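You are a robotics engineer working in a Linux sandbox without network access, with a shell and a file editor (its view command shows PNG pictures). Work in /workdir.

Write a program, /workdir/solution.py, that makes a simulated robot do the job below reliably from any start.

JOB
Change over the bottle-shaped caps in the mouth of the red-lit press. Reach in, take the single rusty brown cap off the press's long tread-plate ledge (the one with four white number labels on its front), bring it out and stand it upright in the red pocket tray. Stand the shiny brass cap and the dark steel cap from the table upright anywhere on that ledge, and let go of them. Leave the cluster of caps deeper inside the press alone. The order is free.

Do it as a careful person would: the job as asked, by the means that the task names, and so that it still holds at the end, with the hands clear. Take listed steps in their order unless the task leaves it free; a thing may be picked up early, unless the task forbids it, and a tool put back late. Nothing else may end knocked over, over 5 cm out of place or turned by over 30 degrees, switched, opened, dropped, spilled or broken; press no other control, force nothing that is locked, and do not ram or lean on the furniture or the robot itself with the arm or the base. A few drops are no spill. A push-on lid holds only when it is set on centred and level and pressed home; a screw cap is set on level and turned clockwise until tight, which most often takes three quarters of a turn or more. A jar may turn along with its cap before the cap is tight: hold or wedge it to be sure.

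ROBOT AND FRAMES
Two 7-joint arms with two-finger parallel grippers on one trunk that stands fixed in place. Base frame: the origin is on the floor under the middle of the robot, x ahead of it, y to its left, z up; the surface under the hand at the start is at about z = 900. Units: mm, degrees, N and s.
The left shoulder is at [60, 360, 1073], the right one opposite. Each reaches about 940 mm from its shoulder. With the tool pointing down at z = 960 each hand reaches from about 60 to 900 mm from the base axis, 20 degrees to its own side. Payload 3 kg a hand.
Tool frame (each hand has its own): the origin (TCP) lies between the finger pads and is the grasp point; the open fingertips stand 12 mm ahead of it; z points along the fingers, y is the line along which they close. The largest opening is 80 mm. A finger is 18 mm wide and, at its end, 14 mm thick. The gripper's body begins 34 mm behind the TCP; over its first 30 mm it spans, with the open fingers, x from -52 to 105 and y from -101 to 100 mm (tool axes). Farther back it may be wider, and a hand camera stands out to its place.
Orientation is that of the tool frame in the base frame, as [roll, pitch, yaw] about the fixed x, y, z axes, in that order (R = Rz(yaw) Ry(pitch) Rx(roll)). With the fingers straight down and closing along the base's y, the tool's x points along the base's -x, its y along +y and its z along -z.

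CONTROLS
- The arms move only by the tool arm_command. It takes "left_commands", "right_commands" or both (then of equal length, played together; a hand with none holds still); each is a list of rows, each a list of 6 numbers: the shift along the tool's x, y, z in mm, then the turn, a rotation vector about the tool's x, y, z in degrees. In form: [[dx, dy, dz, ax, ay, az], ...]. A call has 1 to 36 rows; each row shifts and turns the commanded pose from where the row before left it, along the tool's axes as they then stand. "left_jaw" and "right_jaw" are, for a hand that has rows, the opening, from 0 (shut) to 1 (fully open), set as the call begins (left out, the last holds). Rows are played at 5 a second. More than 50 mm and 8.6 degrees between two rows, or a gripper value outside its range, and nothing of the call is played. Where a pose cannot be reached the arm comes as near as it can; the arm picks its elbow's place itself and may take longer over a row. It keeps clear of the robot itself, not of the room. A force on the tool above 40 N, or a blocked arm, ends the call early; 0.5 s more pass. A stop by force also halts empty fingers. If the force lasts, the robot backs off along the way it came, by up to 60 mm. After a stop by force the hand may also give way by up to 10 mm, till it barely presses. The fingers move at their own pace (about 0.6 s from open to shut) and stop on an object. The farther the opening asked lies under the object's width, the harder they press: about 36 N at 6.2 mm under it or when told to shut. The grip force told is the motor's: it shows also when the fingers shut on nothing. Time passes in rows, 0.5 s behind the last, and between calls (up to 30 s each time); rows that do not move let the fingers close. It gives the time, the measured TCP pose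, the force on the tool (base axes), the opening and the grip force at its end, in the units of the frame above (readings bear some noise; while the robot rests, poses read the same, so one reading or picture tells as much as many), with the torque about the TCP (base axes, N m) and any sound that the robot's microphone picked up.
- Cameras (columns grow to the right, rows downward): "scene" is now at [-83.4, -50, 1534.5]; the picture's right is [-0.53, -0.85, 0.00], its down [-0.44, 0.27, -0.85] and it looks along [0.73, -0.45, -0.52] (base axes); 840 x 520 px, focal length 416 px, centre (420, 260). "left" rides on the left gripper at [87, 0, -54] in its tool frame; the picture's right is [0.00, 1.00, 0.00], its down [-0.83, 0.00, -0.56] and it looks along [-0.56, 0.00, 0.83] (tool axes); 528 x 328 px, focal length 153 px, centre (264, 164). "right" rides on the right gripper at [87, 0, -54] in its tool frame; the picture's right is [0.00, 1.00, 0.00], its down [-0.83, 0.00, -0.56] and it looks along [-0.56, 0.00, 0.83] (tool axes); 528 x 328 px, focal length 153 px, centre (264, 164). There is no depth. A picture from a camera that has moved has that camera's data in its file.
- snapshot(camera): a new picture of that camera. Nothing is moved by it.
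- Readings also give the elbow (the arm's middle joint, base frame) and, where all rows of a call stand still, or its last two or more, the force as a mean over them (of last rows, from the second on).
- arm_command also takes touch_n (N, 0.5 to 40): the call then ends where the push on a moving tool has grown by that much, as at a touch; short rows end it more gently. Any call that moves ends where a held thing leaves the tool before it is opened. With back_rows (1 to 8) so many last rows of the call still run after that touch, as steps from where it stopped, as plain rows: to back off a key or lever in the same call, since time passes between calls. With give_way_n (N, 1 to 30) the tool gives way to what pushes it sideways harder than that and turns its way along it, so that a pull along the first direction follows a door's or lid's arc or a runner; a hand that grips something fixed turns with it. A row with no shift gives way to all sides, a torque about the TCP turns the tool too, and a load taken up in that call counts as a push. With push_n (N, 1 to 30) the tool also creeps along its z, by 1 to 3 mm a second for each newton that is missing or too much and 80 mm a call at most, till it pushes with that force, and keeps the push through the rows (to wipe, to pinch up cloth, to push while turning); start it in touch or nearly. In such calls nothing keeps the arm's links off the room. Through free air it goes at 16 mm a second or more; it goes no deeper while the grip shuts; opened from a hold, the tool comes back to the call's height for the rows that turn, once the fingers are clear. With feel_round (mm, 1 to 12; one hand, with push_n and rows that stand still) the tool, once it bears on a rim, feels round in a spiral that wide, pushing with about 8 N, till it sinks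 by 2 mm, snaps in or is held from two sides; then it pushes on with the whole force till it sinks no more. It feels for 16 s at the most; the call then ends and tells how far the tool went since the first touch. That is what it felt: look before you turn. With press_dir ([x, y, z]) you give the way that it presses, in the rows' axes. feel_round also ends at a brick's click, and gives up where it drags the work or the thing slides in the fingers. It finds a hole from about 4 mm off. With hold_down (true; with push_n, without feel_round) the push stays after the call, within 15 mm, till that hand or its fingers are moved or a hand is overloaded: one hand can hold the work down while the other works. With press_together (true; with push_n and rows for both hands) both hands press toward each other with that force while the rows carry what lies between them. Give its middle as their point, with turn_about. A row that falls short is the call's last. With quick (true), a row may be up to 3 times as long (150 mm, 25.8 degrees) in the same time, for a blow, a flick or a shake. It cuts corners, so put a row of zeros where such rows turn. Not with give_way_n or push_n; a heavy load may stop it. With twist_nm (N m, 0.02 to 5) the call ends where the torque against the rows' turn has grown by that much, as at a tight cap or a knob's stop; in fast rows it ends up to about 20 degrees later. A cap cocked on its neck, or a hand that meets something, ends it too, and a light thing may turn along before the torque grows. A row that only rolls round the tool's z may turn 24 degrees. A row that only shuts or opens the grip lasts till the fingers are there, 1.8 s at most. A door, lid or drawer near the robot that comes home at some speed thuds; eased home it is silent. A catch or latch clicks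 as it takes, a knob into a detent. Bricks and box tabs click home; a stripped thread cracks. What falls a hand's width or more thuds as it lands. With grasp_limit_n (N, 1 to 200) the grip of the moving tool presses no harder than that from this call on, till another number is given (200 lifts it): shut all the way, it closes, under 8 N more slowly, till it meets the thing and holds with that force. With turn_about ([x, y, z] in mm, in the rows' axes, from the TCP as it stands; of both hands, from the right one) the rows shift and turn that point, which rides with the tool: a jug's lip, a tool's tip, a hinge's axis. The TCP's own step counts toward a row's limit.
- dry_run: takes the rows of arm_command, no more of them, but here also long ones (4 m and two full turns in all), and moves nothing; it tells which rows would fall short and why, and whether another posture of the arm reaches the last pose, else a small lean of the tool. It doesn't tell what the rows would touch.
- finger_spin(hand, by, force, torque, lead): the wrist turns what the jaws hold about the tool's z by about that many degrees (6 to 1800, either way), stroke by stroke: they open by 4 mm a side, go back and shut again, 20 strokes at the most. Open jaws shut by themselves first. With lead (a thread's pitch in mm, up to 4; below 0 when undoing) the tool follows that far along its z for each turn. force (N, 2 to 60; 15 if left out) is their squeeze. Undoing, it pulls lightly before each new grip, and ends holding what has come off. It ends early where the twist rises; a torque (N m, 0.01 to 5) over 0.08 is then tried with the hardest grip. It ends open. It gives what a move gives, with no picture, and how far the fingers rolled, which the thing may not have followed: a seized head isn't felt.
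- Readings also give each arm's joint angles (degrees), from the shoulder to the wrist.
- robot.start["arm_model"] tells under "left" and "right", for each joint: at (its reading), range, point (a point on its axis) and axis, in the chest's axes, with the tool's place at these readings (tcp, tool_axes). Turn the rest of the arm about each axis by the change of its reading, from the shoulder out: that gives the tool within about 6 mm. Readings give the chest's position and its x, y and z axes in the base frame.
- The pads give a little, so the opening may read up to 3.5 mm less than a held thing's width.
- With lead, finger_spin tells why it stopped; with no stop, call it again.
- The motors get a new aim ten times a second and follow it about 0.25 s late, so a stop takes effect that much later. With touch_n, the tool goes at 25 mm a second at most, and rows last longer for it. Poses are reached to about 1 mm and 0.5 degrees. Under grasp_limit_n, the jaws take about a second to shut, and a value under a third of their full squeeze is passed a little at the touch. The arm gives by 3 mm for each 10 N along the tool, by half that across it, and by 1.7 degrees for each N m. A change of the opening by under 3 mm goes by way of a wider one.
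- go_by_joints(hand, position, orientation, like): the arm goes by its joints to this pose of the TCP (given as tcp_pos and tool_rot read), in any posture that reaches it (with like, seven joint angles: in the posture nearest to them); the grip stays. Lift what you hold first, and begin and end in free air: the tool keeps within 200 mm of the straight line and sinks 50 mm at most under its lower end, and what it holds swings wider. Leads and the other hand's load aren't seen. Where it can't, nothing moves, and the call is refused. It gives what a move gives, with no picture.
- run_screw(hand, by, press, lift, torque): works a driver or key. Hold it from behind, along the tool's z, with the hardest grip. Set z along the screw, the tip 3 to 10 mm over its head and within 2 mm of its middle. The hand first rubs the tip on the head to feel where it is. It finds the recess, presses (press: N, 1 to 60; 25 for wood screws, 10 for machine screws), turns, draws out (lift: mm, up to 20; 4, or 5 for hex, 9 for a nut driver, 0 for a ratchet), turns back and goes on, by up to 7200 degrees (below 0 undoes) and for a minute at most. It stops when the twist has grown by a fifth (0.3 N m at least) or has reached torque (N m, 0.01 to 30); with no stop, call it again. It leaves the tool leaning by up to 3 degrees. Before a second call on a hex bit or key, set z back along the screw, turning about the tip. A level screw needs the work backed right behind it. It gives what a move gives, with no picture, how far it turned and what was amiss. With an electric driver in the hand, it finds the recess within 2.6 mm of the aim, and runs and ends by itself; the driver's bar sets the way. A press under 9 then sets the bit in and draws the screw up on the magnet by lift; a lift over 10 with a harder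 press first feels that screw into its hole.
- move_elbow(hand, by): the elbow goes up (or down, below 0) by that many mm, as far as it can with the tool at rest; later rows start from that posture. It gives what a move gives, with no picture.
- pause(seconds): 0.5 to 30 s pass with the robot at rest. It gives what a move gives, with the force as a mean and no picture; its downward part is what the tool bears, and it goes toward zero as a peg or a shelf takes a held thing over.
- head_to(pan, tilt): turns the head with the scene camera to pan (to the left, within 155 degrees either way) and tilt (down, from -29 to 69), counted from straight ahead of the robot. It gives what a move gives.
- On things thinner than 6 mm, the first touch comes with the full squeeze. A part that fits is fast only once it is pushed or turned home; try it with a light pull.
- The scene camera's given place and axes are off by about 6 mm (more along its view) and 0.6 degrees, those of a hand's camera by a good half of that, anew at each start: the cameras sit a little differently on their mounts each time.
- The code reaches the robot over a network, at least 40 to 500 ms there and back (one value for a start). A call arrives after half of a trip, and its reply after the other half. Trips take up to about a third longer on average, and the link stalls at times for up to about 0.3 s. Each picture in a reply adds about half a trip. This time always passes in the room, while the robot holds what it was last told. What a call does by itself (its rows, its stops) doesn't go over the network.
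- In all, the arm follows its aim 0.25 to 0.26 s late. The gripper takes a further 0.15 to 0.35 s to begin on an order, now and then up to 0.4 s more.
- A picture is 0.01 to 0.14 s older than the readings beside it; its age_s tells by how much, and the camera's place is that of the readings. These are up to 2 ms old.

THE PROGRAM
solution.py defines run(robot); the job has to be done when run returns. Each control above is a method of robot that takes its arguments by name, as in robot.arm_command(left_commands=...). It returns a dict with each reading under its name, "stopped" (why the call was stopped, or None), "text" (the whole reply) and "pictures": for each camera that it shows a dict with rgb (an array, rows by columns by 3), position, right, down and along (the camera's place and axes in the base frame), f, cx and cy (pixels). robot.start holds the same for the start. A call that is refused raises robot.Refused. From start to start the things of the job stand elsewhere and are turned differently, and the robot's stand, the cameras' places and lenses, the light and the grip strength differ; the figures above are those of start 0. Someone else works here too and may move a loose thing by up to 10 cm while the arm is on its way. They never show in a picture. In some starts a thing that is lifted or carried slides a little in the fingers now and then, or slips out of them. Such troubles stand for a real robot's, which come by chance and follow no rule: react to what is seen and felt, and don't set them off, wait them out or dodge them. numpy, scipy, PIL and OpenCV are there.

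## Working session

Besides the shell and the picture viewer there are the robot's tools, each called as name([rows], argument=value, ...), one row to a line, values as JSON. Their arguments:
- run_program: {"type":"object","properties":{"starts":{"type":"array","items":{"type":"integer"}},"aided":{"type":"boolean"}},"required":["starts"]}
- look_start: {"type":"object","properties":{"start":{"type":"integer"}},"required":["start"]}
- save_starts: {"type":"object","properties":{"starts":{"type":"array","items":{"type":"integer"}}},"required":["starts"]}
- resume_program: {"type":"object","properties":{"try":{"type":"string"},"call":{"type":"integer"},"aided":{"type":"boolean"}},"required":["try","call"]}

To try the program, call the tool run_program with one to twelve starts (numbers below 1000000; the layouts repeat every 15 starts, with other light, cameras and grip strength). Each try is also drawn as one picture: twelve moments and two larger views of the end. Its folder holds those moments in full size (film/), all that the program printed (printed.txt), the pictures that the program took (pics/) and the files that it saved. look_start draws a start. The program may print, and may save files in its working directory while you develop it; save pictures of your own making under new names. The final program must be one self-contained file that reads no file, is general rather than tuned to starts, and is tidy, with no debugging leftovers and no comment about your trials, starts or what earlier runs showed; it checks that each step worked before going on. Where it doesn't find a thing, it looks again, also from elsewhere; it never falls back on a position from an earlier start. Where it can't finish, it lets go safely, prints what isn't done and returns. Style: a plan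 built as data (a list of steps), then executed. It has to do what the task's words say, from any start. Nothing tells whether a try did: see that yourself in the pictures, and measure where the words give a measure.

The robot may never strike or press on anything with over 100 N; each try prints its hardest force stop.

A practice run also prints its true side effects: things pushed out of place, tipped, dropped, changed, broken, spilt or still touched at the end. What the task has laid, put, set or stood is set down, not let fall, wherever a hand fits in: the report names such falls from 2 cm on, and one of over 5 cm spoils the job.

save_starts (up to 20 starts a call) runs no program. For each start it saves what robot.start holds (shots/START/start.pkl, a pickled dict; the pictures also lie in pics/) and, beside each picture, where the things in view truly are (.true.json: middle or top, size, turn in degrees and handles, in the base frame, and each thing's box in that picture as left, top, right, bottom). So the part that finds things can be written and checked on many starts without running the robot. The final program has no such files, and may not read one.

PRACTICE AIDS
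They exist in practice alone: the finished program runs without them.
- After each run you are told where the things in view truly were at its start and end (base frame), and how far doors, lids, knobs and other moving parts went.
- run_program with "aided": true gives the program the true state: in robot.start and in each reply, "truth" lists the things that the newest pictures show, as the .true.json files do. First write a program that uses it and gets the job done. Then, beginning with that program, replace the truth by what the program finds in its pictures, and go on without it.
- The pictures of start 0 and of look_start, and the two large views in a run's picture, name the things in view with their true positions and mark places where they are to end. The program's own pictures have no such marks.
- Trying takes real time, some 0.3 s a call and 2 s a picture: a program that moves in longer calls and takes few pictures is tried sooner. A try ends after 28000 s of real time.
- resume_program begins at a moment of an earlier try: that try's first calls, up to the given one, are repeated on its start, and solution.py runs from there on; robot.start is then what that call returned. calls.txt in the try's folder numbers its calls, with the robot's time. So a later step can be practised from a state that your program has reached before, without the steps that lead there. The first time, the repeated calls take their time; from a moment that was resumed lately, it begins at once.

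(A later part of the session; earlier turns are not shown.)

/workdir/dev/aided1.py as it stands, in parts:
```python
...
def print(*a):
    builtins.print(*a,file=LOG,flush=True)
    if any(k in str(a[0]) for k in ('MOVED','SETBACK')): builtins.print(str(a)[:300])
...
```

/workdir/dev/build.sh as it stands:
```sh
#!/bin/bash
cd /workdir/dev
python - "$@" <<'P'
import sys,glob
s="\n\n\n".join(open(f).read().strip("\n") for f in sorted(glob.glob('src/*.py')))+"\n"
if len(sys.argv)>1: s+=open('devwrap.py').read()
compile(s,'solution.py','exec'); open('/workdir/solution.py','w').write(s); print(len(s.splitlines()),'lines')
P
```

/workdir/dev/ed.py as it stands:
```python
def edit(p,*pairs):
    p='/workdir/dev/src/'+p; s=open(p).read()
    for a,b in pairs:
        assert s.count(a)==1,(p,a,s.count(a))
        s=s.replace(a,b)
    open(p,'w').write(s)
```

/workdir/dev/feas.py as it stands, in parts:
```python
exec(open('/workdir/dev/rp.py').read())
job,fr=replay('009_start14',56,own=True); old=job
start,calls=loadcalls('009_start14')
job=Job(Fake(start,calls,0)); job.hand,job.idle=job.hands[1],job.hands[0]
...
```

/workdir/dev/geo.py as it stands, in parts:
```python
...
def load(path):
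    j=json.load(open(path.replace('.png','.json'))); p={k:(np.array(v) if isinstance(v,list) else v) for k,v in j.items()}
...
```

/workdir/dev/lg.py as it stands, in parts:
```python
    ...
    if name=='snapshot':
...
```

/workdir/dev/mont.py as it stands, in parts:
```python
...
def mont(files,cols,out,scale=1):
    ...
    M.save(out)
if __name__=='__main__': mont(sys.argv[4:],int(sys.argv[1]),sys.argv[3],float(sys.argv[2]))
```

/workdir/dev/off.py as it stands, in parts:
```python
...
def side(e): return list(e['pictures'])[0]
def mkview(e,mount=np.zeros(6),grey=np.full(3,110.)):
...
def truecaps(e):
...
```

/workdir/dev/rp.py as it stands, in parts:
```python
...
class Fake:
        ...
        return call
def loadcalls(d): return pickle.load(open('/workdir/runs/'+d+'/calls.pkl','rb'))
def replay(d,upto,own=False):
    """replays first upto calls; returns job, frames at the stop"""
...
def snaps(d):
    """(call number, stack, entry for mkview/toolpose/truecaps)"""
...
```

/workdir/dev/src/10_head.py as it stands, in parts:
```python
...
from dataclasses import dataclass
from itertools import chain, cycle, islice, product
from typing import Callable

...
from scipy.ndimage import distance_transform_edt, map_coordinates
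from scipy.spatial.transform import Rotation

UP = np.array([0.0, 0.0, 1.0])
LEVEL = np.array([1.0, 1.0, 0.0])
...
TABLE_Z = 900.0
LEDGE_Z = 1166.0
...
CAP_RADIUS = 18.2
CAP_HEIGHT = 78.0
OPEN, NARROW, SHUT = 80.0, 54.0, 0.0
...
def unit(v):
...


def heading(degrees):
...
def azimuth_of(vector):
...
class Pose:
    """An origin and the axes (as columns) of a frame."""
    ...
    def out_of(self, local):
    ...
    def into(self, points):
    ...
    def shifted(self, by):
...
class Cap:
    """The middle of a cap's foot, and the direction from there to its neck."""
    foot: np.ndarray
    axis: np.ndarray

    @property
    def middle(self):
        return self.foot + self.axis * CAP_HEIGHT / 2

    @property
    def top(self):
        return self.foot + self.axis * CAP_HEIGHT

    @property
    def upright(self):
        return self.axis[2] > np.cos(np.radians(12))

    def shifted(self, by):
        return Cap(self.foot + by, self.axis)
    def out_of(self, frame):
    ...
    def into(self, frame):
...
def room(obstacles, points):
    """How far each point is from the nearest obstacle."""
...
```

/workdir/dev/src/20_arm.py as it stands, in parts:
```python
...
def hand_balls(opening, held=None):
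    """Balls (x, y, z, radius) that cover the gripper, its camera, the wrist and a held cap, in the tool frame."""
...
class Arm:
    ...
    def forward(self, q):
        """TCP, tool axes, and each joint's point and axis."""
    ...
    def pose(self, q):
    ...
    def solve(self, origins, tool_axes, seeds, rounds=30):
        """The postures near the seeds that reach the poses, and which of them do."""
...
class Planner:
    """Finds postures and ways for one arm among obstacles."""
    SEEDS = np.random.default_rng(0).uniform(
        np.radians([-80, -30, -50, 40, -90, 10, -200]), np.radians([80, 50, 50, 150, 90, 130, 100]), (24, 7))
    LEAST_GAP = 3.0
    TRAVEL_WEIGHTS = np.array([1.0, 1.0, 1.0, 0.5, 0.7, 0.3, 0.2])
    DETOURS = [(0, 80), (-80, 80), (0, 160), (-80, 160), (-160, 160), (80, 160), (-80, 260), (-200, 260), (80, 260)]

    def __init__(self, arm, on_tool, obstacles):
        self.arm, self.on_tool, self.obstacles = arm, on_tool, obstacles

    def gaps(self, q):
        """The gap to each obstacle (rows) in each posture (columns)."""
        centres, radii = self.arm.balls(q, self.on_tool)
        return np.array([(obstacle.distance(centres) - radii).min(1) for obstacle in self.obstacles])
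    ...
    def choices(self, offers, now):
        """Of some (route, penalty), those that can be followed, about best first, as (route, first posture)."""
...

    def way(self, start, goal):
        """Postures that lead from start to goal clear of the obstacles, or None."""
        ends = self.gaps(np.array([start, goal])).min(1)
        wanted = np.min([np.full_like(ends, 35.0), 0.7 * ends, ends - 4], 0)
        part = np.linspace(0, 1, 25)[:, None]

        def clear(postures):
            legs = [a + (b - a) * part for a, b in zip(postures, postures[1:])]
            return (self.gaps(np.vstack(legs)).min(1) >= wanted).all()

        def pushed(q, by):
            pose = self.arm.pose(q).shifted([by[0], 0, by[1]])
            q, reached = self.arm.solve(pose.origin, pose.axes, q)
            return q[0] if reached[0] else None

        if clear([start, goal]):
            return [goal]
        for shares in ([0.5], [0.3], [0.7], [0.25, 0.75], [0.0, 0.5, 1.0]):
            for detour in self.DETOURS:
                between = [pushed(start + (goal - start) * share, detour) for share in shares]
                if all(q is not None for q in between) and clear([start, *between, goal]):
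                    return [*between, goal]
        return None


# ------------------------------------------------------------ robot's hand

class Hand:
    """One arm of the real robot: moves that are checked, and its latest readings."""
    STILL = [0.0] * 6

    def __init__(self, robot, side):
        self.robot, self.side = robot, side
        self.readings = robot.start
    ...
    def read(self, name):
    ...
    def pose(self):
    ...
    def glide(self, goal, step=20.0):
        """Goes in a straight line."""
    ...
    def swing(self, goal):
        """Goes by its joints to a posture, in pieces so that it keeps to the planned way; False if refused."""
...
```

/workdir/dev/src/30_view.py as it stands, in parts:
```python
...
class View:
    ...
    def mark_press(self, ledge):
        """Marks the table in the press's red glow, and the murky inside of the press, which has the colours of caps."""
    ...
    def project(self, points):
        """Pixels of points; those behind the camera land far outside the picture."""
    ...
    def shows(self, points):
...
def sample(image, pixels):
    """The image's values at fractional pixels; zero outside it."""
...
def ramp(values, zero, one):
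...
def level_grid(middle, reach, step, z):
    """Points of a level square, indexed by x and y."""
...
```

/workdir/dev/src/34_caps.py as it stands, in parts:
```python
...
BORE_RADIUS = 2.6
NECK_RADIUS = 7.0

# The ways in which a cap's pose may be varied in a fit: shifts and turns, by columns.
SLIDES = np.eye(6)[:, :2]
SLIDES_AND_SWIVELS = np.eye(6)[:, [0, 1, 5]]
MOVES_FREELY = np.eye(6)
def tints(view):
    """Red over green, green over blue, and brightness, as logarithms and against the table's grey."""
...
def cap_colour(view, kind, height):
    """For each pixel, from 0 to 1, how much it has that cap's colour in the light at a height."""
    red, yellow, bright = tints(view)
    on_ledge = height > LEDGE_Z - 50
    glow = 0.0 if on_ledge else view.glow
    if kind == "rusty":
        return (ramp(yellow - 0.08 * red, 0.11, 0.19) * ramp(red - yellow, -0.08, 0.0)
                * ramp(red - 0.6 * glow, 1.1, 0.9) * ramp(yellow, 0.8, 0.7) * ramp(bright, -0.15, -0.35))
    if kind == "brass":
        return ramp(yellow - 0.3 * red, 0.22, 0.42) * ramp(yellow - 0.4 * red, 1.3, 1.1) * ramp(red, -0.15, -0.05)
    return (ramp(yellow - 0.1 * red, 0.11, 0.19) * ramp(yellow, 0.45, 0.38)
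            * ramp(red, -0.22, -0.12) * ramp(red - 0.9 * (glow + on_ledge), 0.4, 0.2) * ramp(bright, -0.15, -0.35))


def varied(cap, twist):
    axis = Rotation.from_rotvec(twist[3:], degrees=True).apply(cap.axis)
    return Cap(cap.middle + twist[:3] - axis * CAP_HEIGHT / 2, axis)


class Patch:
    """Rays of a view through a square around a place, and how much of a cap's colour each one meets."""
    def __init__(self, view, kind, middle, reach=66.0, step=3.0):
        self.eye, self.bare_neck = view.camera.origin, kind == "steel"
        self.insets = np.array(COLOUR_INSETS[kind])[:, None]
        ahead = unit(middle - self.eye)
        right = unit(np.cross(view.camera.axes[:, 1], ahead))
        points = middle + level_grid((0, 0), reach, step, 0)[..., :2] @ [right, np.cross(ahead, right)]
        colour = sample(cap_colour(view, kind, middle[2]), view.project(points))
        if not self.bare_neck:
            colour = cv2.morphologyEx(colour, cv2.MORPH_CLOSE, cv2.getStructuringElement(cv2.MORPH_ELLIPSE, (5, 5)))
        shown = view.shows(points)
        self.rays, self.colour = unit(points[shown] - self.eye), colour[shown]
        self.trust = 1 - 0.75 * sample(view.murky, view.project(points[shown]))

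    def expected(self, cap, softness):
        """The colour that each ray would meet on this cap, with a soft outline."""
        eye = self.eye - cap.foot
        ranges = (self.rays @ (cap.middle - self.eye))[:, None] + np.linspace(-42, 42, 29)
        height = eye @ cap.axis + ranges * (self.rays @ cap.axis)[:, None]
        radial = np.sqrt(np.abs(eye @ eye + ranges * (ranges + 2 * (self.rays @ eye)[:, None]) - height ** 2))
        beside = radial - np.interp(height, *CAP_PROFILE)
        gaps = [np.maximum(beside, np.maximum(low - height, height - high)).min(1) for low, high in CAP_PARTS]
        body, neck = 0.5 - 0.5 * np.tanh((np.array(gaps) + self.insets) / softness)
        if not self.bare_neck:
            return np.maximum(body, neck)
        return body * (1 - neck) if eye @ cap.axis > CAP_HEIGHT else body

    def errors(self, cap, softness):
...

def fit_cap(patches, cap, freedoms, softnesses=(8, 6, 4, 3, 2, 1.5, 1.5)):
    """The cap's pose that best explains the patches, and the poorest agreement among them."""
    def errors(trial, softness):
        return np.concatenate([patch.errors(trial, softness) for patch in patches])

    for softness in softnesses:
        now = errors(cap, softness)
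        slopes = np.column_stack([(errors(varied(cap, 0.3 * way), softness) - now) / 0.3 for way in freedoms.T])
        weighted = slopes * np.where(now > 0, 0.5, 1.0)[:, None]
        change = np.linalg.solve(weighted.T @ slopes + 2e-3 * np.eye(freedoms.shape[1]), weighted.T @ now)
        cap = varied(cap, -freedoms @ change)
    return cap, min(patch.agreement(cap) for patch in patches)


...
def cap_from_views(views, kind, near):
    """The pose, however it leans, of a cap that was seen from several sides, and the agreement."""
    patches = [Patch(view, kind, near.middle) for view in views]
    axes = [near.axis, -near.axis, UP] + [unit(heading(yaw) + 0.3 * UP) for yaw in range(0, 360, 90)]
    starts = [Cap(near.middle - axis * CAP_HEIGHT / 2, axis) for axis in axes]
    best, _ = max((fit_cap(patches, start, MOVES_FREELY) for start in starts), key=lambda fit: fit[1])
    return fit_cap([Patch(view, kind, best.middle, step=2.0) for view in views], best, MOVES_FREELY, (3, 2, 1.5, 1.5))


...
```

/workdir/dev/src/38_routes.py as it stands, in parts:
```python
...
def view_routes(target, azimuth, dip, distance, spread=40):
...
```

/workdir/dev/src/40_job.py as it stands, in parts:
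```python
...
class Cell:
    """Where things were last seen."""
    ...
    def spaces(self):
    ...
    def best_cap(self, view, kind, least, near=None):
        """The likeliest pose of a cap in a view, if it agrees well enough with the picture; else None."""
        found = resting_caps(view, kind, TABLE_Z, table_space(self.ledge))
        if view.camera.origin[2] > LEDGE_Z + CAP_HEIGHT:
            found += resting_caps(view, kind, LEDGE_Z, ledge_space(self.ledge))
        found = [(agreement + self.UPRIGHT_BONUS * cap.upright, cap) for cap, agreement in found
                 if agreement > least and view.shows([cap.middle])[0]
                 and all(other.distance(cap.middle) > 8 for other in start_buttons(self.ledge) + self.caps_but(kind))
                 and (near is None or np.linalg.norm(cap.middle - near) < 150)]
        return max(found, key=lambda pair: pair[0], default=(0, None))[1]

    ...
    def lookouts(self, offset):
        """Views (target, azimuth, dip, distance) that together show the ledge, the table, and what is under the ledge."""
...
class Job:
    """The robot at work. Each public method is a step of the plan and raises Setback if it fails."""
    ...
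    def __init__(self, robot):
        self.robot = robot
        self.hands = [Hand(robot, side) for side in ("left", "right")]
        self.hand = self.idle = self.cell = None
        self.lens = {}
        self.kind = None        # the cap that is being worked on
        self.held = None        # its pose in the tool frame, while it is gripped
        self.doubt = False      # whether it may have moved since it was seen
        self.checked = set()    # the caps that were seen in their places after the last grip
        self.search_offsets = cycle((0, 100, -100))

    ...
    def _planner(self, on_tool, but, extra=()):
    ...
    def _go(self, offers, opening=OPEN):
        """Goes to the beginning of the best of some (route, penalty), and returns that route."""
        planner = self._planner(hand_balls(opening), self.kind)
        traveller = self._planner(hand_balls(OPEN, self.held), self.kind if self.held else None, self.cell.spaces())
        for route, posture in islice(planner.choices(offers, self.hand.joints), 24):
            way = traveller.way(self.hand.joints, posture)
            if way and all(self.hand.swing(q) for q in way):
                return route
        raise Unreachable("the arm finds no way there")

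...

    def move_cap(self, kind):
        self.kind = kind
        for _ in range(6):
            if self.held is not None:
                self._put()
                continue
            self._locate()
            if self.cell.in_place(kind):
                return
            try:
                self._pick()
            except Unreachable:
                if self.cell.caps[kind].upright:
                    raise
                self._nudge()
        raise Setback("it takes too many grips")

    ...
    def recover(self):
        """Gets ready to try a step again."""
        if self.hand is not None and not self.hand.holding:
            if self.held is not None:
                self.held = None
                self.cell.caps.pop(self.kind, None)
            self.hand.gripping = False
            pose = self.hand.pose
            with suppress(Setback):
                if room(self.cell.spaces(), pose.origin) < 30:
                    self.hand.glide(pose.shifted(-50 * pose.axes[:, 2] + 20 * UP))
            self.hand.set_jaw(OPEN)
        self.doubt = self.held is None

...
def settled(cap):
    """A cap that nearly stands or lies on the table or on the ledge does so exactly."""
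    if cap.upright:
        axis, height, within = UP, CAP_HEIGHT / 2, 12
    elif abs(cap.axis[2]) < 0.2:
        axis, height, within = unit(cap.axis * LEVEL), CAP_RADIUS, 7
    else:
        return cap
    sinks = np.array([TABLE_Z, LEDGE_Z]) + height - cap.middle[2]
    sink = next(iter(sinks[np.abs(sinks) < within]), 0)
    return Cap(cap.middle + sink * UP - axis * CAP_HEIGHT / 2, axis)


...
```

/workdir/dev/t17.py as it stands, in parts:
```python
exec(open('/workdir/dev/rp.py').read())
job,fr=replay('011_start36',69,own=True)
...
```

View /tmp/a.png

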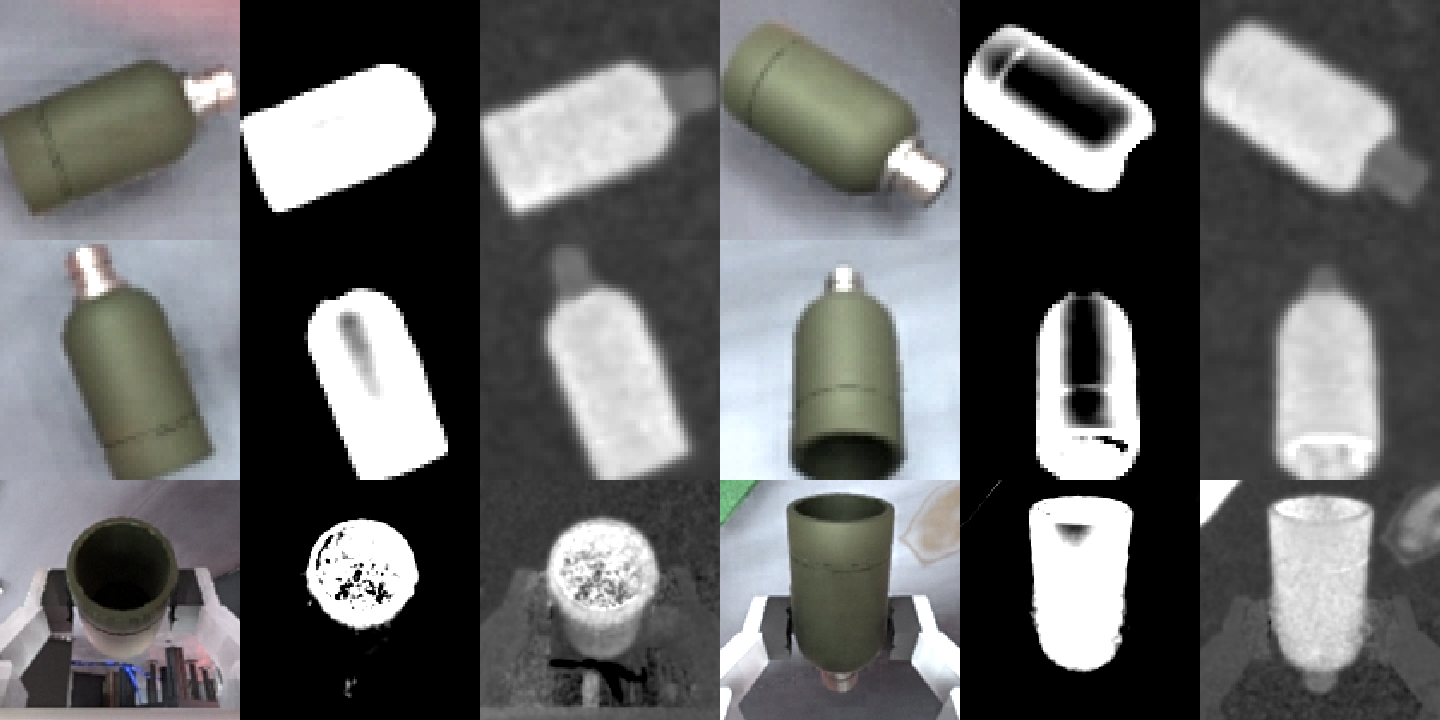

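```bash
cd /workdir/dev; cat > mkset.py <<'E'
"""cache: per run lens+ledge, and every snapshot's entry with its stack"""
exec(open('/workdir/dev/rp.py').read())
import io,contextlib
C=pickle.load(open('lens.pkl','rb')) if os.path.exists('lens.pkl') else {}
for d in sorted(os.listdir('/workdir/runs')):
    if d<'008' or d in C or not os.path.exists(f'/workdir/runs/{d}/calls.pkl'): continue
    try:
        start,calls=loadcalls(d)
        if 'truth' not in start: continue
        n=[i for i,c in enumerate(calls) if 'move_cap' in c[3]][0]
        with contextlib.redirect_stdout(io.StringIO()): job,_=replay(d,n,own=True)
        C[d]=(job.lens,job.cell.ledge.origin,job.cell.ledge.axes); print(d,end=' ')
    except Exception as e: print(d,'fail',repr(e)[:60])
pickle.dump(C,open('lens.pkl','wb'))
E
python mkset.py
cat > ds.py <<'E'
exec(open('/workdir/dev/rp.py').read())
LENS=pickle.load(open('/workdir/dev/lens.pkl','rb'))
def view_of(d,e):
    lens,o,a=LENS[d]; v=mkview(e,**lens); v.mark_press(Pose(o,a)); return v
def true_cap(t):
    s=np.sin(np.radians(t['tilt'])); ax=UP if t['tilt']<3 else s*heading(t['yaw']-90)+np.cos(np.radians(t['tilt']))*UP
    return Cap(np.array(t['centre'])-39*ax,ax)
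E
cat > t18.py <<'E'
exec(open('/workdir/dev/ds.py').read())
pairs=[]
for d in LENS:
    S=snaps(d)
    for (n,st,e),(m,st2,e2) in zip(S,S[1:]):
        if '_inspect' in st and '_inspect' in st2 and not (pairs and pairs[-1][0]==d and pairs[-1][2]==n):
            pairs.append((d,n,m,e,e2))
out=[]
for d,n,m,e,e2 in pairs:
    if d=='009_start4' and n>140: continue
    v=view_of(d,e); T=truecaps(e)
    k=min(T,key=lambda k:np.linalg.norm(v.project(np.array(T[k]['centre']))-[264,130])) if T else None
    if k and np.linalg.norm(v.project(np.array(T[k]['centre']))-[264,130])<45 and k in truecaps(e2): out.append((d,n,m,k,e,e2))
    else: print('no cap',d,n,m)
pickle.dump(out,open('/tmp/pairs.pkl','wb')); print(len(out))
E
python t18.py
```

```text
008_start1 008_start13 008_start6 008_start7 009_start12 009_start6 009_start7 009_start9 010_start0 010_start14 010_start2 010_start4 010_start5 010_start8 011_start10 011_start101 011_start102 011_start103 011_start105 011_start19 011_start22 011_start24 011_start29 011_start36 011_start7 011_start9 no cap 010_start0 105 108
69
```

```bash
cd /workdir/dev; sed -i "s/009_start14',56/010_start14',52/; s/loadcalls('009_start14')/loadcalls('010_start14')/" feas.py; cat > t19.py <<'E'
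exec(open('/workdir/dev/ds.py').read())
P=pickle.load(open('/tmp/pairs.pkl','rb'))
ims=[]; bad=0
for i,(d,n,m,k,e,e2) in enumerate(P):
    t=truecaps(e2)[k]; tc=true_cap(t); V=[view_of(d,e),view_of(d,e2)]
    lens,o,a=LENS[d]; cell=Cell(Pose(np.array([300.,-400,900]),np.eye(3)),Pose(o,a))
    near=cell.best_cap(V[0],k,0.5,tc.middle)
    if near is None: print(i,d,n,k,'NOT FOUND',t['centre'],t['tilt']); continue
    cap,ag=cap_from_views(V,k,near); cap=settled(cap)
    ang=np.degrees(np.arccos(min(1,abs(cap.axis@tc.axis)))); 
    inc=abs(np.degrees(np.arcsin(abs(cap.axis[2])))-abs(90-t['tilt']))
    err=np.linalg.norm(cap.middle-tc.middle)
    flag=err>3.5 or inc>5 or (ang>6 and t['tilt']>85) or ag<0.75
    if flag: print(i,d,n,k,'tilt',t['tilt'],'err',(cap.middle-tc.middle).round(),'ang',round(ang),'inc',round(inc),'agree',round(ag,2),'at',cell.ledge.into(tc.middle).round())
    v=V[0]; x,y=v.project(tc.middle).astype(int); im=np.uint8(np.clip(v.rgb*1.5,0,255)).copy()
    cr=cv2.resize(im[y-32:y+32,x-32:x+32],(128,128)); p=(v.project(cap.top)-[x-32,y-32])*2
    cv2.circle(cr,tuple(int(q) for q in p),3,(0,255,255),-1); cv2.putText(cr,str(i),(2,12),0,0.4,(255,255,255),1); ims.append(cr)
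mont(ims,12,'/tmp/a.png',1)
E
time python t19.py
```

```text
10 008_start7 96 steel tilt 90 err [-0.  4.  0.] ang 1 inc 0 agree 0.94 at [-154.   -6. -248.]
11 008_start7 123 steel tilt 90 err [1. 2. 0.] ang 0 inc 0 agree 0.75 at [-229.   39. -248.]
15 008_start7 252 rusty tilt 0 err [ 1.  1. -6.] ang 0 inc 0 agree 0.92 at [-535. -392. -221.]
16 009_start6 122 rusty tilt 0 err [-0. -1. -6.] ang 0 inc 0 agree 0.93 at [-557. -395. -221.]
18 009_start7 61 rusty tilt 90 err [-3.  2.  0.] ang 2 inc 0 agree 0.9 at [  35. -317.   18.]
31 010_start4 93 steel tilt 90 err [-1.  1. -1.] ang 16 inc 16 agree 0.88 at [-460.   76. -248.]
43 011_start29 67 steel tilt 90 err [  3. -14.   9.] ang 1 inc 0 agree 0.84 at [-337. -178. -248.]
46 011_start29 144 steel tilt 90 err [-4. -0.  0.] ang 2 inc 0 agree 0.86 at [-316.   85. -248.]
47 011_start29 202 rusty tilt 0 err [-0.  0. -6.] ang 0 inc 0 agree 0.95 at [-454. -392. -221.]
48 011_start36 73 steel tilt 90 err [-9. 15.  6.] ang 23 inc 20 agree 0.73 at [-232. -298. -248.]
51 011_start36 174 steel tilt 90 err [-4.  1.  0.] ang 34 inc 34 agree 0.78 at [-371.  -16. -248.]
52 011_start36 204 steel tilt 90 err [-5. -1.  0.] ang 1 inc 0 agree 0.91 at [  -6. -273.   18.]
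53 011_start36 232 steel tilt 90 err [-2. 17.  3.] ang 14 inc 13 agree 0.7 at [-263.  409. -248.]
55 011_start36 284 steel tilt 90 err [-2. 17.  4.] ang 14 inc 13 agree 0.8 at [-263.  409. -248.]
56 011_start36 298 steel tilt 90 err [-2. 17.  3.] ang 14 inc 13 agree 0.74 at [-263.  409. -248.]
57 011_start36 318 rusty tilt 0 err [-1. -0. -6.] ang 0 inc 0 agree 0.93 at [-556. -391. -221.]
58 011_start36 328 steel tilt 90 err [-2. 17.  3.] ang 13 inc 12 agree 0.84 at [-263.  409. -248.]
59 011_start36 342 steel tilt 90 err [-1.  2.  0.] ang 3 inc 0 agree 0.74 at [-263.  409. -248.]
60 011_start36 356 steel tilt 90 err [-2. 17.  3.] ang 14 inc 13 agree 0.77 at [-263.  409. -248.]
61 011_start7 36 rusty tilt 81 err [ 1.  1. -5.] ang 12 inc 9 agree 0.92 at [ -36. -323.   23.]
66 011_start7 177 steel tilt 90 err [ 1. 17.  7.] ang 2 inc 0 agree 0.94 at [-110.  277. -248.]
real	1m3.133s
user	1m1.271s
sys	0m1.408s
```

View /tmp/a.png

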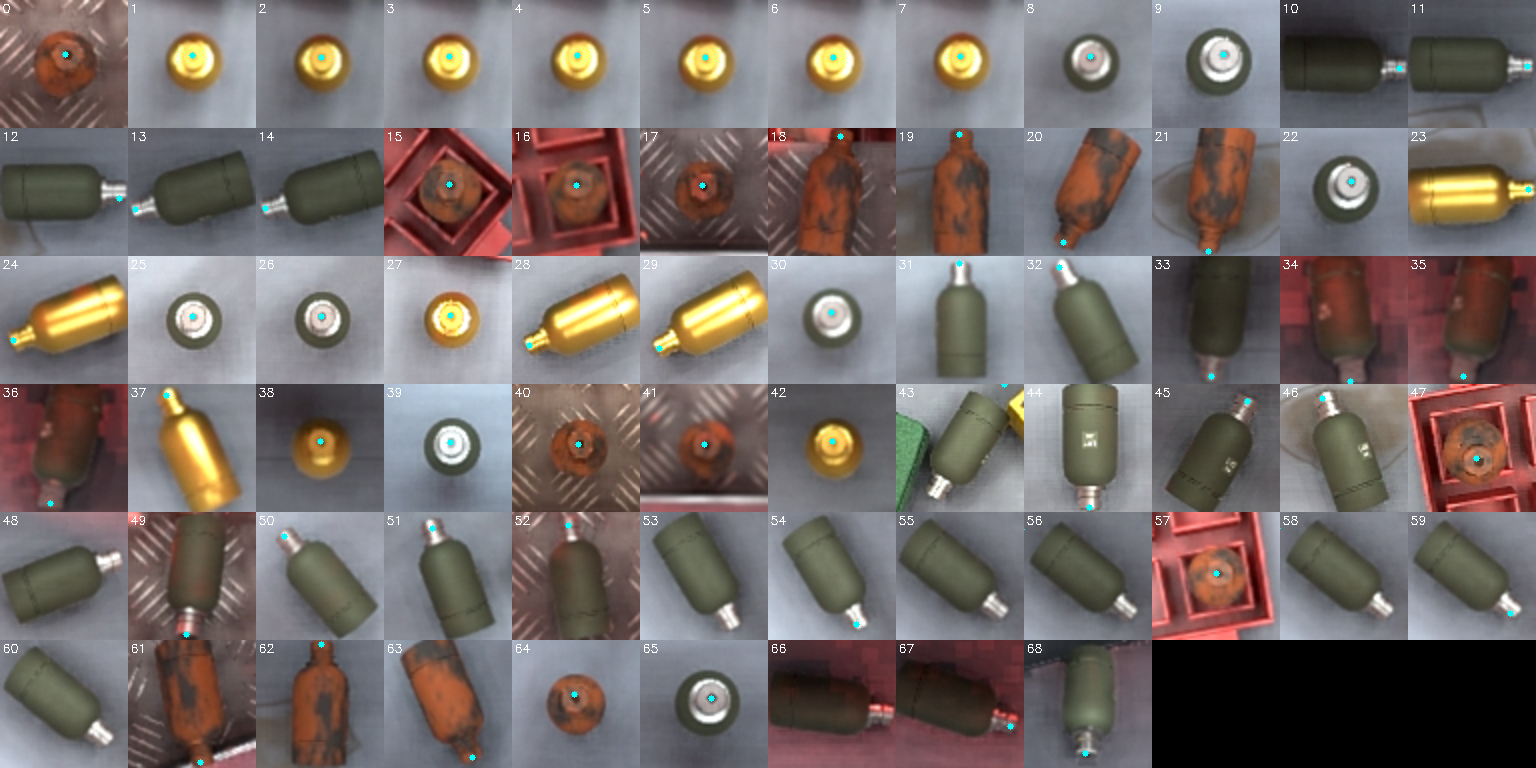

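```bash
cd /workdir/dev; cat > t20.py <<'E'
exec(open('/workdir/dev/ds.py').read())
rows={}
for d in LENS:
    lens,o,a=LENS[d]; ledge=Pose(o,a)
    for n,st,e in snaps(d):
        if side(e)=='scene': continue
        T=truecaps(e); v=None
        for k in('steel','rusty'):
            if k not in T: continue
            t=T[k]; v=v or view_of(d,e); tc=true_cap(t)
            if not (t['tilt']<3 or 87<t['tilt']<93) or not v.shows([tc.middle])[0]: continue
            if min(abs(t['centre'][2]-z) for z in(918,939,1184,1205))>2: continue
            if t['tilt']>45: pts=tc.middle+np.outer(np.linspace(-10,10,7),tc.axis)
            else: pts=tc.foot+np.outer(np.linspace(8,30,7),UP)+12*unit((v.camera.origin-tc.foot)*LEVEL)
            if np.linalg.norm(v.camera.origin-tc.middle)>420: continue
            r,y,b=tints(v); px=v.project(pts); R,Y,B=[sample(q,px) for q in(r,y,b)]
            around=np.log((cv2.medianBlur(np.uint8(v.rgb[...,1]),81)+4.)/(v.grey[1]+4)); A=sample(around,px)
            zone='ledge' if t['centre'][2]>1100 else 'glow' if ledge.into(tc.middle)[0]>-280 else 'plain'
            if 0.12<np.median(Y)<0.8: rows.setdefault((k,zone,'lying' if t['tilt']>45 else 'up'),[]).append([np.median(R),np.median(Y),B.max(),(B-np.maximum(A,0)).max()])
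        v=v or view_of(d,e)
        # the stain: yellowish blob on the table near ledge+(-305,65)
        p=ledge.out_of([-305,65,-266.])
        if v.shows([p])[0] and np.linalg.norm(v.camera.origin-p)<450 and all(np.linalg.norm((np.array(t['centre'])-p)[:2])>110 for t in T.values()) and v.camera.origin[0]<o[0]-100:
            g=level_grid(p,50,3,900).reshape(-1,3); px=v.project(g[v.shows(g)]); r,y,b=tints(v); R,Y,B=[sample(q,px) for q in(r,y,b)]; m=(Y>0.13)&(Y<0.45)&(R>-0.15)
            around=np.log((cv2.medianBlur(np.uint8(v.rgb[...,1]),81)+4.)/(v.grey[1]+4)); A=sample(around,px)
            if m.sum()>60: rows.setdefault(('stain','',''),[]).append([np.median(R[m]),np.median(Y[m]),np.median(B[m]),np.median((B-np.maximum(A,0))[m])])
for k,x in sorted(rows.items()):
    x=np.array(x); print(k,len(x),*[f'{nm} {np.percentile(x[:,i],[1,10,50,90,99]).round(2)}' for i,nm in enumerate(('red','yel','bri','rel'))])
E
time python t20.py
```

```text
('rusty', 'glow', 'lying') 8 red [0.28 0.33 0.47 0.52 0.54] yel [0.18 0.2  0.3  0.37 0.41] bri [-0.82 -0.79 -0.66 -0.48 -0.43] rel [-0.82 -0.79 -0.66 -0.48 -0.43]
('rusty', 'ledge', 'lying') 4 red [0.5  0.51 0.55 0.59 0.6 ] yel [0.31 0.31 0.33 0.35 0.36] bri [-0.88 -0.87 -0.76 -0.65 -0.64] rel [-0.88 -0.87 -0.76 -0.65 -0.64]
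('rusty', 'ledge', 'up') 92 red [0.31 0.39 0.56 0.66 0.78] yel [0.16 0.21 0.34 0.47 0.57] bri [-1.26 -1.13 -0.97 -0.81 -0.66] rel [-1.26 -1.13 -0.97 -0.81 -0.66]
('rusty', 'plain', 'lying') 12 red [0.26 0.29 0.47 0.61 0.61] yel [0.17 0.18 0.32 0.48 0.49] bri [-0.83 -0.65 -0.53 -0.4  -0.38] rel [-0.83 -0.65 -0.53 -0.4  -0.38]
('rusty', 'plain', 'up') 5 red [0.48 0.49 0.54 0.61 0.61] yel [0.31 0.32 0.34 0.48 0.48] bri [-0.99 -0.99 -0.95 -0.78 -0.77] rel [-0.99 -0.99 -0.95 -0.78 -0.77]
('stain', '', '') 97 red [0.08 0.09 0.11 0.16 0.17] yel [0.14 0.14 0.15 0.18 0.19] bri [-0.77 -0.54 -0.36 -0.25 -0.16] rel [-0.77 -0.54 -0.36 -0.25 -0.17]
('steel', 'glow', 'lying') 61 red [-0.04 -0.03  0.    0.54  0.7 ] yel [0.24 0.25 0.26 0.27 0.29] bri [-1.26 -0.94 -0.46 -0.2   0.02] rel [-1.26 -0.94 -0.46 -0.2   0.02]
('steel', 'glow', 'up') 3 red [0.01 0.01 0.02 0.06 0.07] yel [0.19 0.2  0.27 0.29 0.29] bri [-1.36 -1.3  -1.   -0.96 -0.95] rel [-1.36 -1.3  -1.   -0.96 -0.95]
('steel', 'ledge', 'lying') 8 red [0.06 0.06 0.08 0.2  0.25] yel [0.2  0.24 0.27 0.28 0.28] bri [-0.65 -0.61 -0.52 -0.41 -0.33] rel [-0.65 -0.61 -0.52 -0.41 -0.33]
('steel', 'ledge', 'up') 130 red [0.01 0.06 0.17 0.48 0.61] yel [0.17 0.19 0.27 0.31 0.33] bri [-1.5  -1.35 -1.06 -0.82 -0.66] rel [-1.5  -1.35 -1.06 -0.82 -0.66]
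('steel', 'plain', 'lying') 25 red [-0.04 -0.02 -0.01  0.    0.02] yel [0.24 0.24 0.26 0.26 0.27] bri [-0.4  -0.38 -0.29 -0.11  0.26] rel [-0.41 -0.39 -0.29 -0.15  0.24]
('steel', 'plain', 'up') 130 red [-0.05 -0.03  0.01  0.07  0.14] yel [0.18 0.21 0.26 0.29 0.32] bri [-1.34 -1.18 -0.96 -0.61 -0.42] rel [-1.34 -1.18 -0.98 -0.61 -0.45]
real	0m21.676s
user	0m14.120s
sys	0m7.691s
```

```bash
cd /workdir/dev; cat > /tmp/e.py <<'E'
exec(open('/workdir/dev/ed.py').read())
edit('34_caps.py',
('''    return (ramp(yellow - 0.1 * red, 0.11, 0.19) * ramp(yellow, 0.45, 0.38)
            * ramp(red, -0.22, -0.12) * ramp(red - 0.9 * (glow + on_ledge), 0.4, 0.2) * ramp(bright, -0.15, -0.35))
''','''    dark_or_olive = np.maximum(ramp(bright, -0.15, -0.35), ramp(yellow - np.abs(red), 0.09, 0.15) * (bright < 0.5))
    return (ramp(yellow - 0.1 * red, 0.11, 0.19) * ramp(yellow, 0.45, 0.38)
            * ramp(red, -0.22, -0.12) * ramp(red - 0.9 * (glow + on_ledge), 0.4, 0.2) * dark_or_olive)
'''))
E
python /tmp/e.py; time python t19.py
```

```text
10 008_start7 96 steel tilt 90 err [-0.  4.  0.] ang 0 inc 0 agree 0.94 at [-154.   -6. -248.]
11 008_start7 123 steel tilt 90 err [1. 2. 0.] ang 0 inc 0 agree 0.75 at [-229.   39. -248.]
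15 008_start7 252 rusty tilt 0 err [ 1.  1. -6.] ang 0 inc 0 agree 0.92 at [-535. -392. -221.]
16 009_start6 122 rusty tilt 0 err [-0. -1. -6.] ang 0 inc 0 agree 0.93 at [-557. -395. -221.]
18 009_start7 61 rusty tilt 90 err [-3.  2.  0.] ang 2 inc 0 agree 0.9 at [  35. -317.   18.]
31 010_start4 93 steel tilt 90 err [-1.  1. -0.] ang 16 inc 16 agree 0.94 at [-460.   76. -248.]
43 011_start29 67 steel tilt 90 err [  3. -14.   9.] ang 1 inc 0 agree 0.88 at [-337. -178. -248.]
46 011_start29 144 steel tilt 90 err [-4. -0.  0.] ang 2 inc 0 agree 0.91 at [-316.   85. -248.]
47 011_start29 202 rusty tilt 0 err [-0.  0. -6.] ang 0 inc 0 agree 0.95 at [-454. -392. -221.]
48 011_start36 73 steel tilt 90 err [-8. 15.  0.] ang 3 inc 0 agree 0.94 at [-232. -298. -248.]
52 011_start36 204 steel tilt 90 err [-5. -1.  0.] ang 1 inc 0 agree 0.91 at [  -6. -273.   18.]
57 011_start36 318 rusty tilt 0 err [-1. -0. -6.] ang 0 inc 0 agree 0.93 at [-556. -391. -221.]
61 011_start7 36 rusty tilt 81 err [ 1.  1. -5.] ang 12 inc 9 agree 0.92 at [ -36. -323.   23.]
66 011_start7 177 steel tilt 90 err [ 1. 17.  7.] ang 2 inc 0 agree 0.95 at [-110.  277. -248.]
real	0m56.175s
user	0m55.145s
sys	0m1.212s
```

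```bash
cd /workdir/dev; cat > /tmp/e.py <<'E'
exec(open('/workdir/dev/ed.py').read())
edit('34_caps.py',
('''        self.trust = 1 - 0.75 * sample(view.murky, view.project(points[shown]))

    def expected(self, cap, softness):
        """The colour that each ray would meet on this cap, with a soft outline."""
''','''        self.trust = 1 - 0.75 * sample(view.murky, view.project(points[shown]))
        white = np.log(sample(view.rgb.min(-1), view.project(points)) + 4)
        self.glint = ramp(white[shown] - np.median(white), 0.15, 0.5)

    def outlines(self, cap, softness):
        """How much each ray lies within the outlines of the body and of the neck."""
'''),
('''        body, neck = 0.5 - 0.5 * np.tanh((np.array(gaps) + self.insets) / softness)
        if not self.bare_neck:
            return np.maximum(body, neck)
        return body * (1 - neck) if eye @ cap.axis > CAP_HEIGHT else body
''','''        return 0.5 - 0.5 * np.tanh((np.array(gaps) + self.insets) / softness)

    def expected(self, cap, softness):
        """The colour that each ray would meet on this cap."""
        body, neck = self.outlines(cap, softness)
        if not self.bare_neck:
            return np.maximum(body, neck)
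        return body * (1 - neck) if (self.eye - cap.top) @ cap.axis > 0 else body
'''),
('''

def fit_cap(''','''
    def merit(self, cap):
        """The agreement, and a bonus if a bare neck glints where it should: that tells neck from foot."""
        bare = self.outlines(cap, 1.0)[1] * (1 - self.expected(cap, 1.0))
        return self.agreement(cap) + 0.25 * (bare @ self.glint) / (bare.sum() + 3) * self.bare_neck


def fit_cap('''),
('''    patches = [Patch(view, kind, near.middle) for view in views]
    axes = [near.axis, -near.axis, UP] + [unit(heading(yaw) + 0.3 * UP) for yaw in range(0, 360, 90)]
    starts = [Cap(near.middle - axis * CAP_HEIGHT / 2, axis) for axis in axes]
    best, _ = max((fit_cap(patches, start, MOVES_FREELY) for start in starts), key=lambda fit: fit[1])
    return fit_cap([Patch(view, kind, best.middle, step=2.0) for view in views], best, MOVES_FREELY, (3, 2, 1.5, 1.5))
''','''    patches = [Patch(view, kind, near.middle, step=2.5) for view in views]

    def fitted(middle, axis, freedoms, bonus=0.0):
        cap, agreement = fit_cap(patches, Cap.around(middle, axis), freedoms)
        return bonus + np.mean([patch.merit(cap) for patch in patches]), cap, agreement

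    axes = [near.axis, -near.axis] + [unit(heading(yaw) + 0.3 * UP) for yaw in range(0, 360, 90)]
    free = max((fitted(near.middle, axis, MOVES_FREELY) for axis in axes), key=itemgetter(0))
    flat = heading(azimuth_of(free[1].axis))
    floor = free[1].middle * LEVEL + UP * (LEDGE_Z if near.middle[2] > LEDGE_Z else TABLE_Z)
    resting = [fitted(floor + CAP_RADIUS * UP, way * flat, SLIDES_AND_SWIVELS, RESTING_BONUS) for way in (1, -1)]
    resting.append(fitted(floor + CAP_HEIGHT / 2 * UP, UP, SLIDES, RESTING_BONUS))
    return max(resting + [free], key=itemgetter(0))[1:]
'''),
('''NECK_RADIUS = 7.0
''','''NECK_RADIUS = 7.0
RESTING_BONUS = 0.04    # a cap that stands or lies flat is likelier than one that leans on something
'''),
('''    axis = Rotation.from_rotvec(twist[3:], degrees=True).apply(cap.axis)
    return Cap(cap.middle + twist[:3] - axis * CAP_HEIGHT / 2, axis)
''','''    return Cap.around(cap.middle + twist[:3], Rotation.from_rotvec(twist[3:], degrees=True).apply(cap.axis))
'''))
edit('10_head.py',
('''    axis: np.ndarray

    @property
    def middle''','''    axis: np.ndarray

    @staticmethod
    def around(middle, axis):
        return Cap(middle - axis * CAP_HEIGHT / 2, axis)

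    @property
    def middle'''),
('from typing import Callable','from operator import itemgetter\nfrom typing import Callable'))
edit('40_job.py',
('return Cap(cap.middle + sink * UP - axis * CAP_HEIGHT / 2, axis)','return Cap.around(cap.middle + sink * UP, axis)'),
('key=lambda pair: pair[0], default','key=itemgetter(0), default'))
E
python /tmp/e.py; sed -i 's/cap,ag=cap_from_views(V,k,near); cap=settled(cap)/t0=time.time(); cap,ag=cap_from_views(V,k,near); dt=time.time()-t0; cap=settled(cap) if cap.upright else cap/' t19.py; echo "print(dt)" >> t19.py; time python t19.py
```

```text
10 008_start7 96 steel tilt 90 err [1. 3. 0.] ang 0 inc 0 agree 0.93 at [-154.   -6. -248.]
11 008_start7 123 steel tilt 90 err [1. 3. 0.] ang 0 inc 0 agree 0.73 at [-229.   39. -248.]
15 008_start7 252 rusty tilt 0 err [ 1.  1. -6.] ang 0 inc 0 agree 0.92 at [-535. -392. -221.]
16 009_start6 122 rusty tilt 0 err [-0. -1. -6.] ang 0 inc 0 agree 0.92 at [-557. -395. -221.]
18 009_start7 61 rusty tilt 90 err [-4.  2.  0.] ang 1 inc 0 agree 0.9 at [  35. -317.   18.]
47 011_start29 202 rusty tilt 0 err [-0.  0. -6.] ang 0 inc 0 agree 0.95 at [-454. -392. -221.]
57 011_start36 318 rusty tilt 0 err [-1. -0. -6.] ang 0 inc 0 agree 0.94 at [-556. -391. -221.]
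61 011_start7 36 rusty tilt 81 err [ 3. -0. -5.] ang 12 inc 9 agree 0.91 at [ -36. -323.   23.]
67 011_start7 202 steel tilt 90 err [1. 4. 0.] ang 1 inc 0 agree 0.94 at [-111.  276. -248.]
1.1381168365478516
real	1m29.233s
user	1m27.043s
sys	0m1.420s
```

```bash
cd /workdir/dev; python - <<'E'
import re
for d in('011_start7','011_start36'):
    prev=0
    for l in open(f'/workdir/runs/{d}/log.txt'):
        p=l.split()
        try: t=float(p[1])
        except: print(l[:200].strip()); continue
        if t-prev>11: print(d,round(t-prev),l[:150].strip())
        prev=t
E
python lg.py 011_start7 170 256 steel | cut -c1-130 | grep -v "^[0-9]* go_"
```

```text
011_start7 13 178 312.3 go_by_joints swing<_go<_look_from<_inspect<_search<_locate [561.0, 138.5, 1103.5] 79.8
011_start7 32 192 369.4 arm_command glide<recover [718.7, 53.7, 1047.3] 80.1
011_start7 32 194 402.7 go_by_joints swing<_go<_look_from<_search<_locate<move_cap [671.7, -263.6, 1064.0] 80.1
011_start7 15 238 501.9 go_by_joints swing<_go<_look_from<_inspect<_search<_locate [664.2, -237.1, 1078.4] 80.1
170 arm set_jaw<recover [529, -6, 1239] 79.8 
173 SNAP search<locate ('stock', [746, 127, 918], 90, -7.0)
177 SNAP inspect<search<locate ('stock', [746, 127, 918], 90, -7.0)
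181 SNAP inspect<search<locate ('stock', [746, 127, 918], 90, -7.0)
184 SNAP pick ('stock', [746, 127, 918], 90, -7.0)
185 arm set_jaw<close_on_lying<pick [715, 51, 991] 54.0 
186 arm glide<close_on_lying<pick [731, 98, 954] 54.0 
187 arm creep<close_on_lying<pick [746, 135, 934] 54.0 
188 arm set_jaw<grip<close_on_lying [747, 135, 936] 33.0 
189 arm glide<pick [747, 134, 958] 0.0 stopped in row 3 (ri
190 arm glide<recover [733, 93, 1002] 0.0 
191 arm set_jaw<recover [733, 93, 1002] 80.1 
192 arm glide<recover [718, 53, 1047] 80.1 
193 arm set_jaw<recover [718, 53, 1047] 80.1 
197 SNAP search<locate ('stock', [745, 126, 918], 90, -18.0)
202 SNAP inspect<search<locate ('stock', [745, 126, 918], 90, -18.0)
206 SNAP inspect<search<locate ('stock', [745, 126, 918], 90, -18.0)
212 SNAP pick ('stock', [745, 126, 918], 90, -18.0)
213 arm set_jaw<close_on_lying<pick [711, 42, 990] 54.1 
214 arm glide<close_on_lying<pick [727, 86, 951] 54.1 
215 arm creep<close_on_lying<pick [740, 120, 924] 54.1 
216 arm set_jaw<grip<close_on_lying [740, 120, 924] 37.0 
217 arm glide<pick [740, 118, 966] 37.0 
218 arm glide<pick [713, 44, 1018] 36.6 
220 SNAP check_hold<pick ('stock', [716, 52, 1011], 90, -21.0)
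223 arm set_jaw<recover [628, -123, 1343] 80.1 
228 SNAP search<locate ('stock', [854, -277, 918], 90, 68.0)
231 SNAP search<locate ('stock', [854, -277, 918], 90, 68.0)
234 SNAP search<locate ('stock', [854, -277, 918], 90, 68.0)
237 SNAP inspect<search<locate ('stock', [854, -277, 918], 90, 68.0)
244 SNAP inspect<search<locate ('stock', [854, -277, 918], 90, 68.0)
250 SNAP pick ('stock', [854, -277, 918], 90, 68.0)
251 arm set_jaw<close_on_lying<pick [688, -207, 954] 54.0 
252 arm glide<close_on_lying<pick [803, -255, 933] 54.0 
253 arm creep<close_on_lying<pick [842, -271, 924] 54.0 
254 arm set_jaw<grip<close_on_lying [842, -272, 924] 36.7 
255 arm glide<pick [843, -271, 937] 36.7 
256 arm glide<pick [685, -208, 953] 36.7 
```

```bash
cd /workdir/dev; cp -r src src_011; python - <<'E'
exec(open('/workdir/dev/ed.py').read())
s=open('src/20_arm.py').read()
a=s.index('    def way(self, start, goal):'); b=s.index('# ------------------------------------------------------------ robot')
s=s[:a]+'''    def way(self, start, goal):
        """Postures that lead from start to goal clear of the obstacles; none if no way is found."""
        ends = self.gaps(np.array([start, goal])).min(1)
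        wanted = np.min([np.full_like(ends, 35.0), 0.7 * ends, ends - 4], 0)[:, None]

        @cache
        def clear(a, b):
            return (self.gaps(np.linspace(nodes[a], nodes[b], 25)) >= wanted).all()

        nodes = np.array([start, goal])
        if clear(0, 1):
            return [goal]
        seeds = np.repeat(np.linspace(start, goal, 5), len(self.DETOURS), 0)
        tcp, tool, _, _ = self.arm.forward(seeds)
        q, reached = self.arm.solve(tcp + np.tile(self.DETOURS, (5, 1)), tool, seeds)
        nodes = np.vstack([nodes, q[reached & (self.gaps(q) >= wanted).all(0)]])
        lengths = np.abs(nodes[:, None] - nodes) @ self.TRAVEL_WEIGHTS + 1.0
        for _ in range(150):
            onward = dijkstra(lengths, indices=1, return_predecessors=True)[1]
            if onward[0] < 0:
                break
            legs = [(0, onward[0])]
            while legs[-1][1] != 1:
                legs.append((legs[-1][1], onward[legs[-1][1]]))
            blocked = [leg for leg in legs if not clear(*leg)]
            if not blocked:
                return [nodes[b] for _, b in legs]
            for a, b in blocked:
                lengths[a, b] = lengths[b, a] = np.inf
        return []


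'''+s[b:]
open('src/20_arm.py','w').write(s)
edit('20_arm.py',('    DETOURS = [(0, 80), (-80, 80), (0, 160), (-80, 160), (-160, 160), (80, 160), (-80, 260), (-200, 260), (80, 260)]',
 '    DETOURS = [(x, 0, z) for x, z in ((0, 80), (-80, 80), (-130, 0), (-220, 40), (0, 160), (-80, 160), (-160, 160),\n                                      (80, 160), (-80, 260), (-200, 260), (80, 260))]'))
edit('10_head.py',('from itertools','from functools import cache\nfrom itertools'),('from scipy.spatial.transform','from scipy.sparse.csgraph import dijkstra\nfrom scipy.spatial.transform'))
edit('40_job.py',
('''        self.doubt = False      # whether''','''        self.retreat = None     # the free pose at which the present route began
        self.doubt = False      # whether'''),
('''            if way and all(self.hand.swing(q) for q in way):
                return route
''','''            if way:
                self.retreat = None
                if all(self.hand.swing(q) for q in way):
                    self.retreat = route[0]
                    return route
'''),
('''            pose = self.hand.pose
            with suppress(Setback):
                if room(self.cell.spaces(), pose.origin) < 30:
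                    self.hand.glide(pose.shifted(-50 * pose.axes[:, 2] + 20 * UP))
''','''            if self.retreat is not None:
                with suppress(Setback):
                    self.hand.glide(self.retreat)
'''))
E
./build.sh dev; cat > t21.py <<'E'
exec(open('/workdir/dev/rp.py').read())
import io,contextlib
def rebuild(d,n):
    with contextlib.redirect_stdout(io.StringIO()): old,fr=replay(d,n,own=True)
    start,calls=loadcalls(d); job=Job(Fake(start,calls,0)); k=old.hands.index(old.hand); job.hand,job.idle=job.hands[k],job.hands[1-k]
    for h,o in zip(job.hands,old.hands): h.readings=o.readings
    job.cell=Cell(Pose(old.cell.tray.origin,old.cell.tray.axes),Pose(old.cell.ledge.origin,old.cell.ledge.axes))
    job.cell.clutter.taken,job.cell.clutter.nearest,job.cell.clutter.grid=old.cell.clutter.taken,old.cell.clutter.nearest,old.cell.clutter.grid
    job.cell.caps={k:Cap(c.foot,c.axis) for k,c in old.cell.caps.items()}; job.kind=old.kind; job.lens=old.lens
    job.held=old.held and Cap(old.held.foot,old.held.axis)
    return job
def plan(job,offers,opening=OPEN):
    t=time.time(); pl=job._planner(hand_balls(opening),job.kind); tr=job._planner(hand_balls(OPEN,job.held),job.kind if job.held else None,job.cell.spaces())
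    for k,(route,q) in enumerate(islice(pl.choices(offers,job.hand.joints),24)):
        w=tr.way(job.hand.joints,q)
        if w: return k,[job.hand.arm.pose(x).origin.round() for x in w],round(time.time()-t,1)
    return None,round(time.time()-t,1)
if __name__=='__main__':
    job=rebuild('011_start7',188); 
    start,calls=loadcalls('011_start7'); job.hand.readings=calls[190][2]; job.held=None; job.cell.caps.pop('steel')
    print(job.hand.pose.origin)
    for aim in job.cell.lookouts(0): print(job.cell.ledge.into(aim[0]).round(),plan(job,view_routes(*aim)))
E
python t21.py
```

```text
1688 lines
[ 733.1   93.4 1002.4]
[ -20. -330.    0.] (None, 7.0)
[-20. -50.   0.] (None, 7.8)
[-20. 230.   0.] (None, 6.7)
[-500. -480. -266.] (None, 8.1)
[-500. -200. -266.] (None, 8.4)
[-500.   80. -266.] (None, 8.0)
[-500.  330. -266.] (None, 6.8)
[-250. -550. -266.] (None, 8.4)
[-250. -250. -266.] (None, 8.2)
[-250.   50. -266.] (None, 9.6)
[-250.  300. -266.] (None, 8.5)
[ -50. -450. -266.] (0, [array([ 645.,  -91., 1006.]), array([ 710., -453., 1091.]), array([ 609., -600., 1011.])], 0.5)
[ -50. -180. -266.] (None, 7.1)
[ -50.   90. -266.] (None, 7.7)
```

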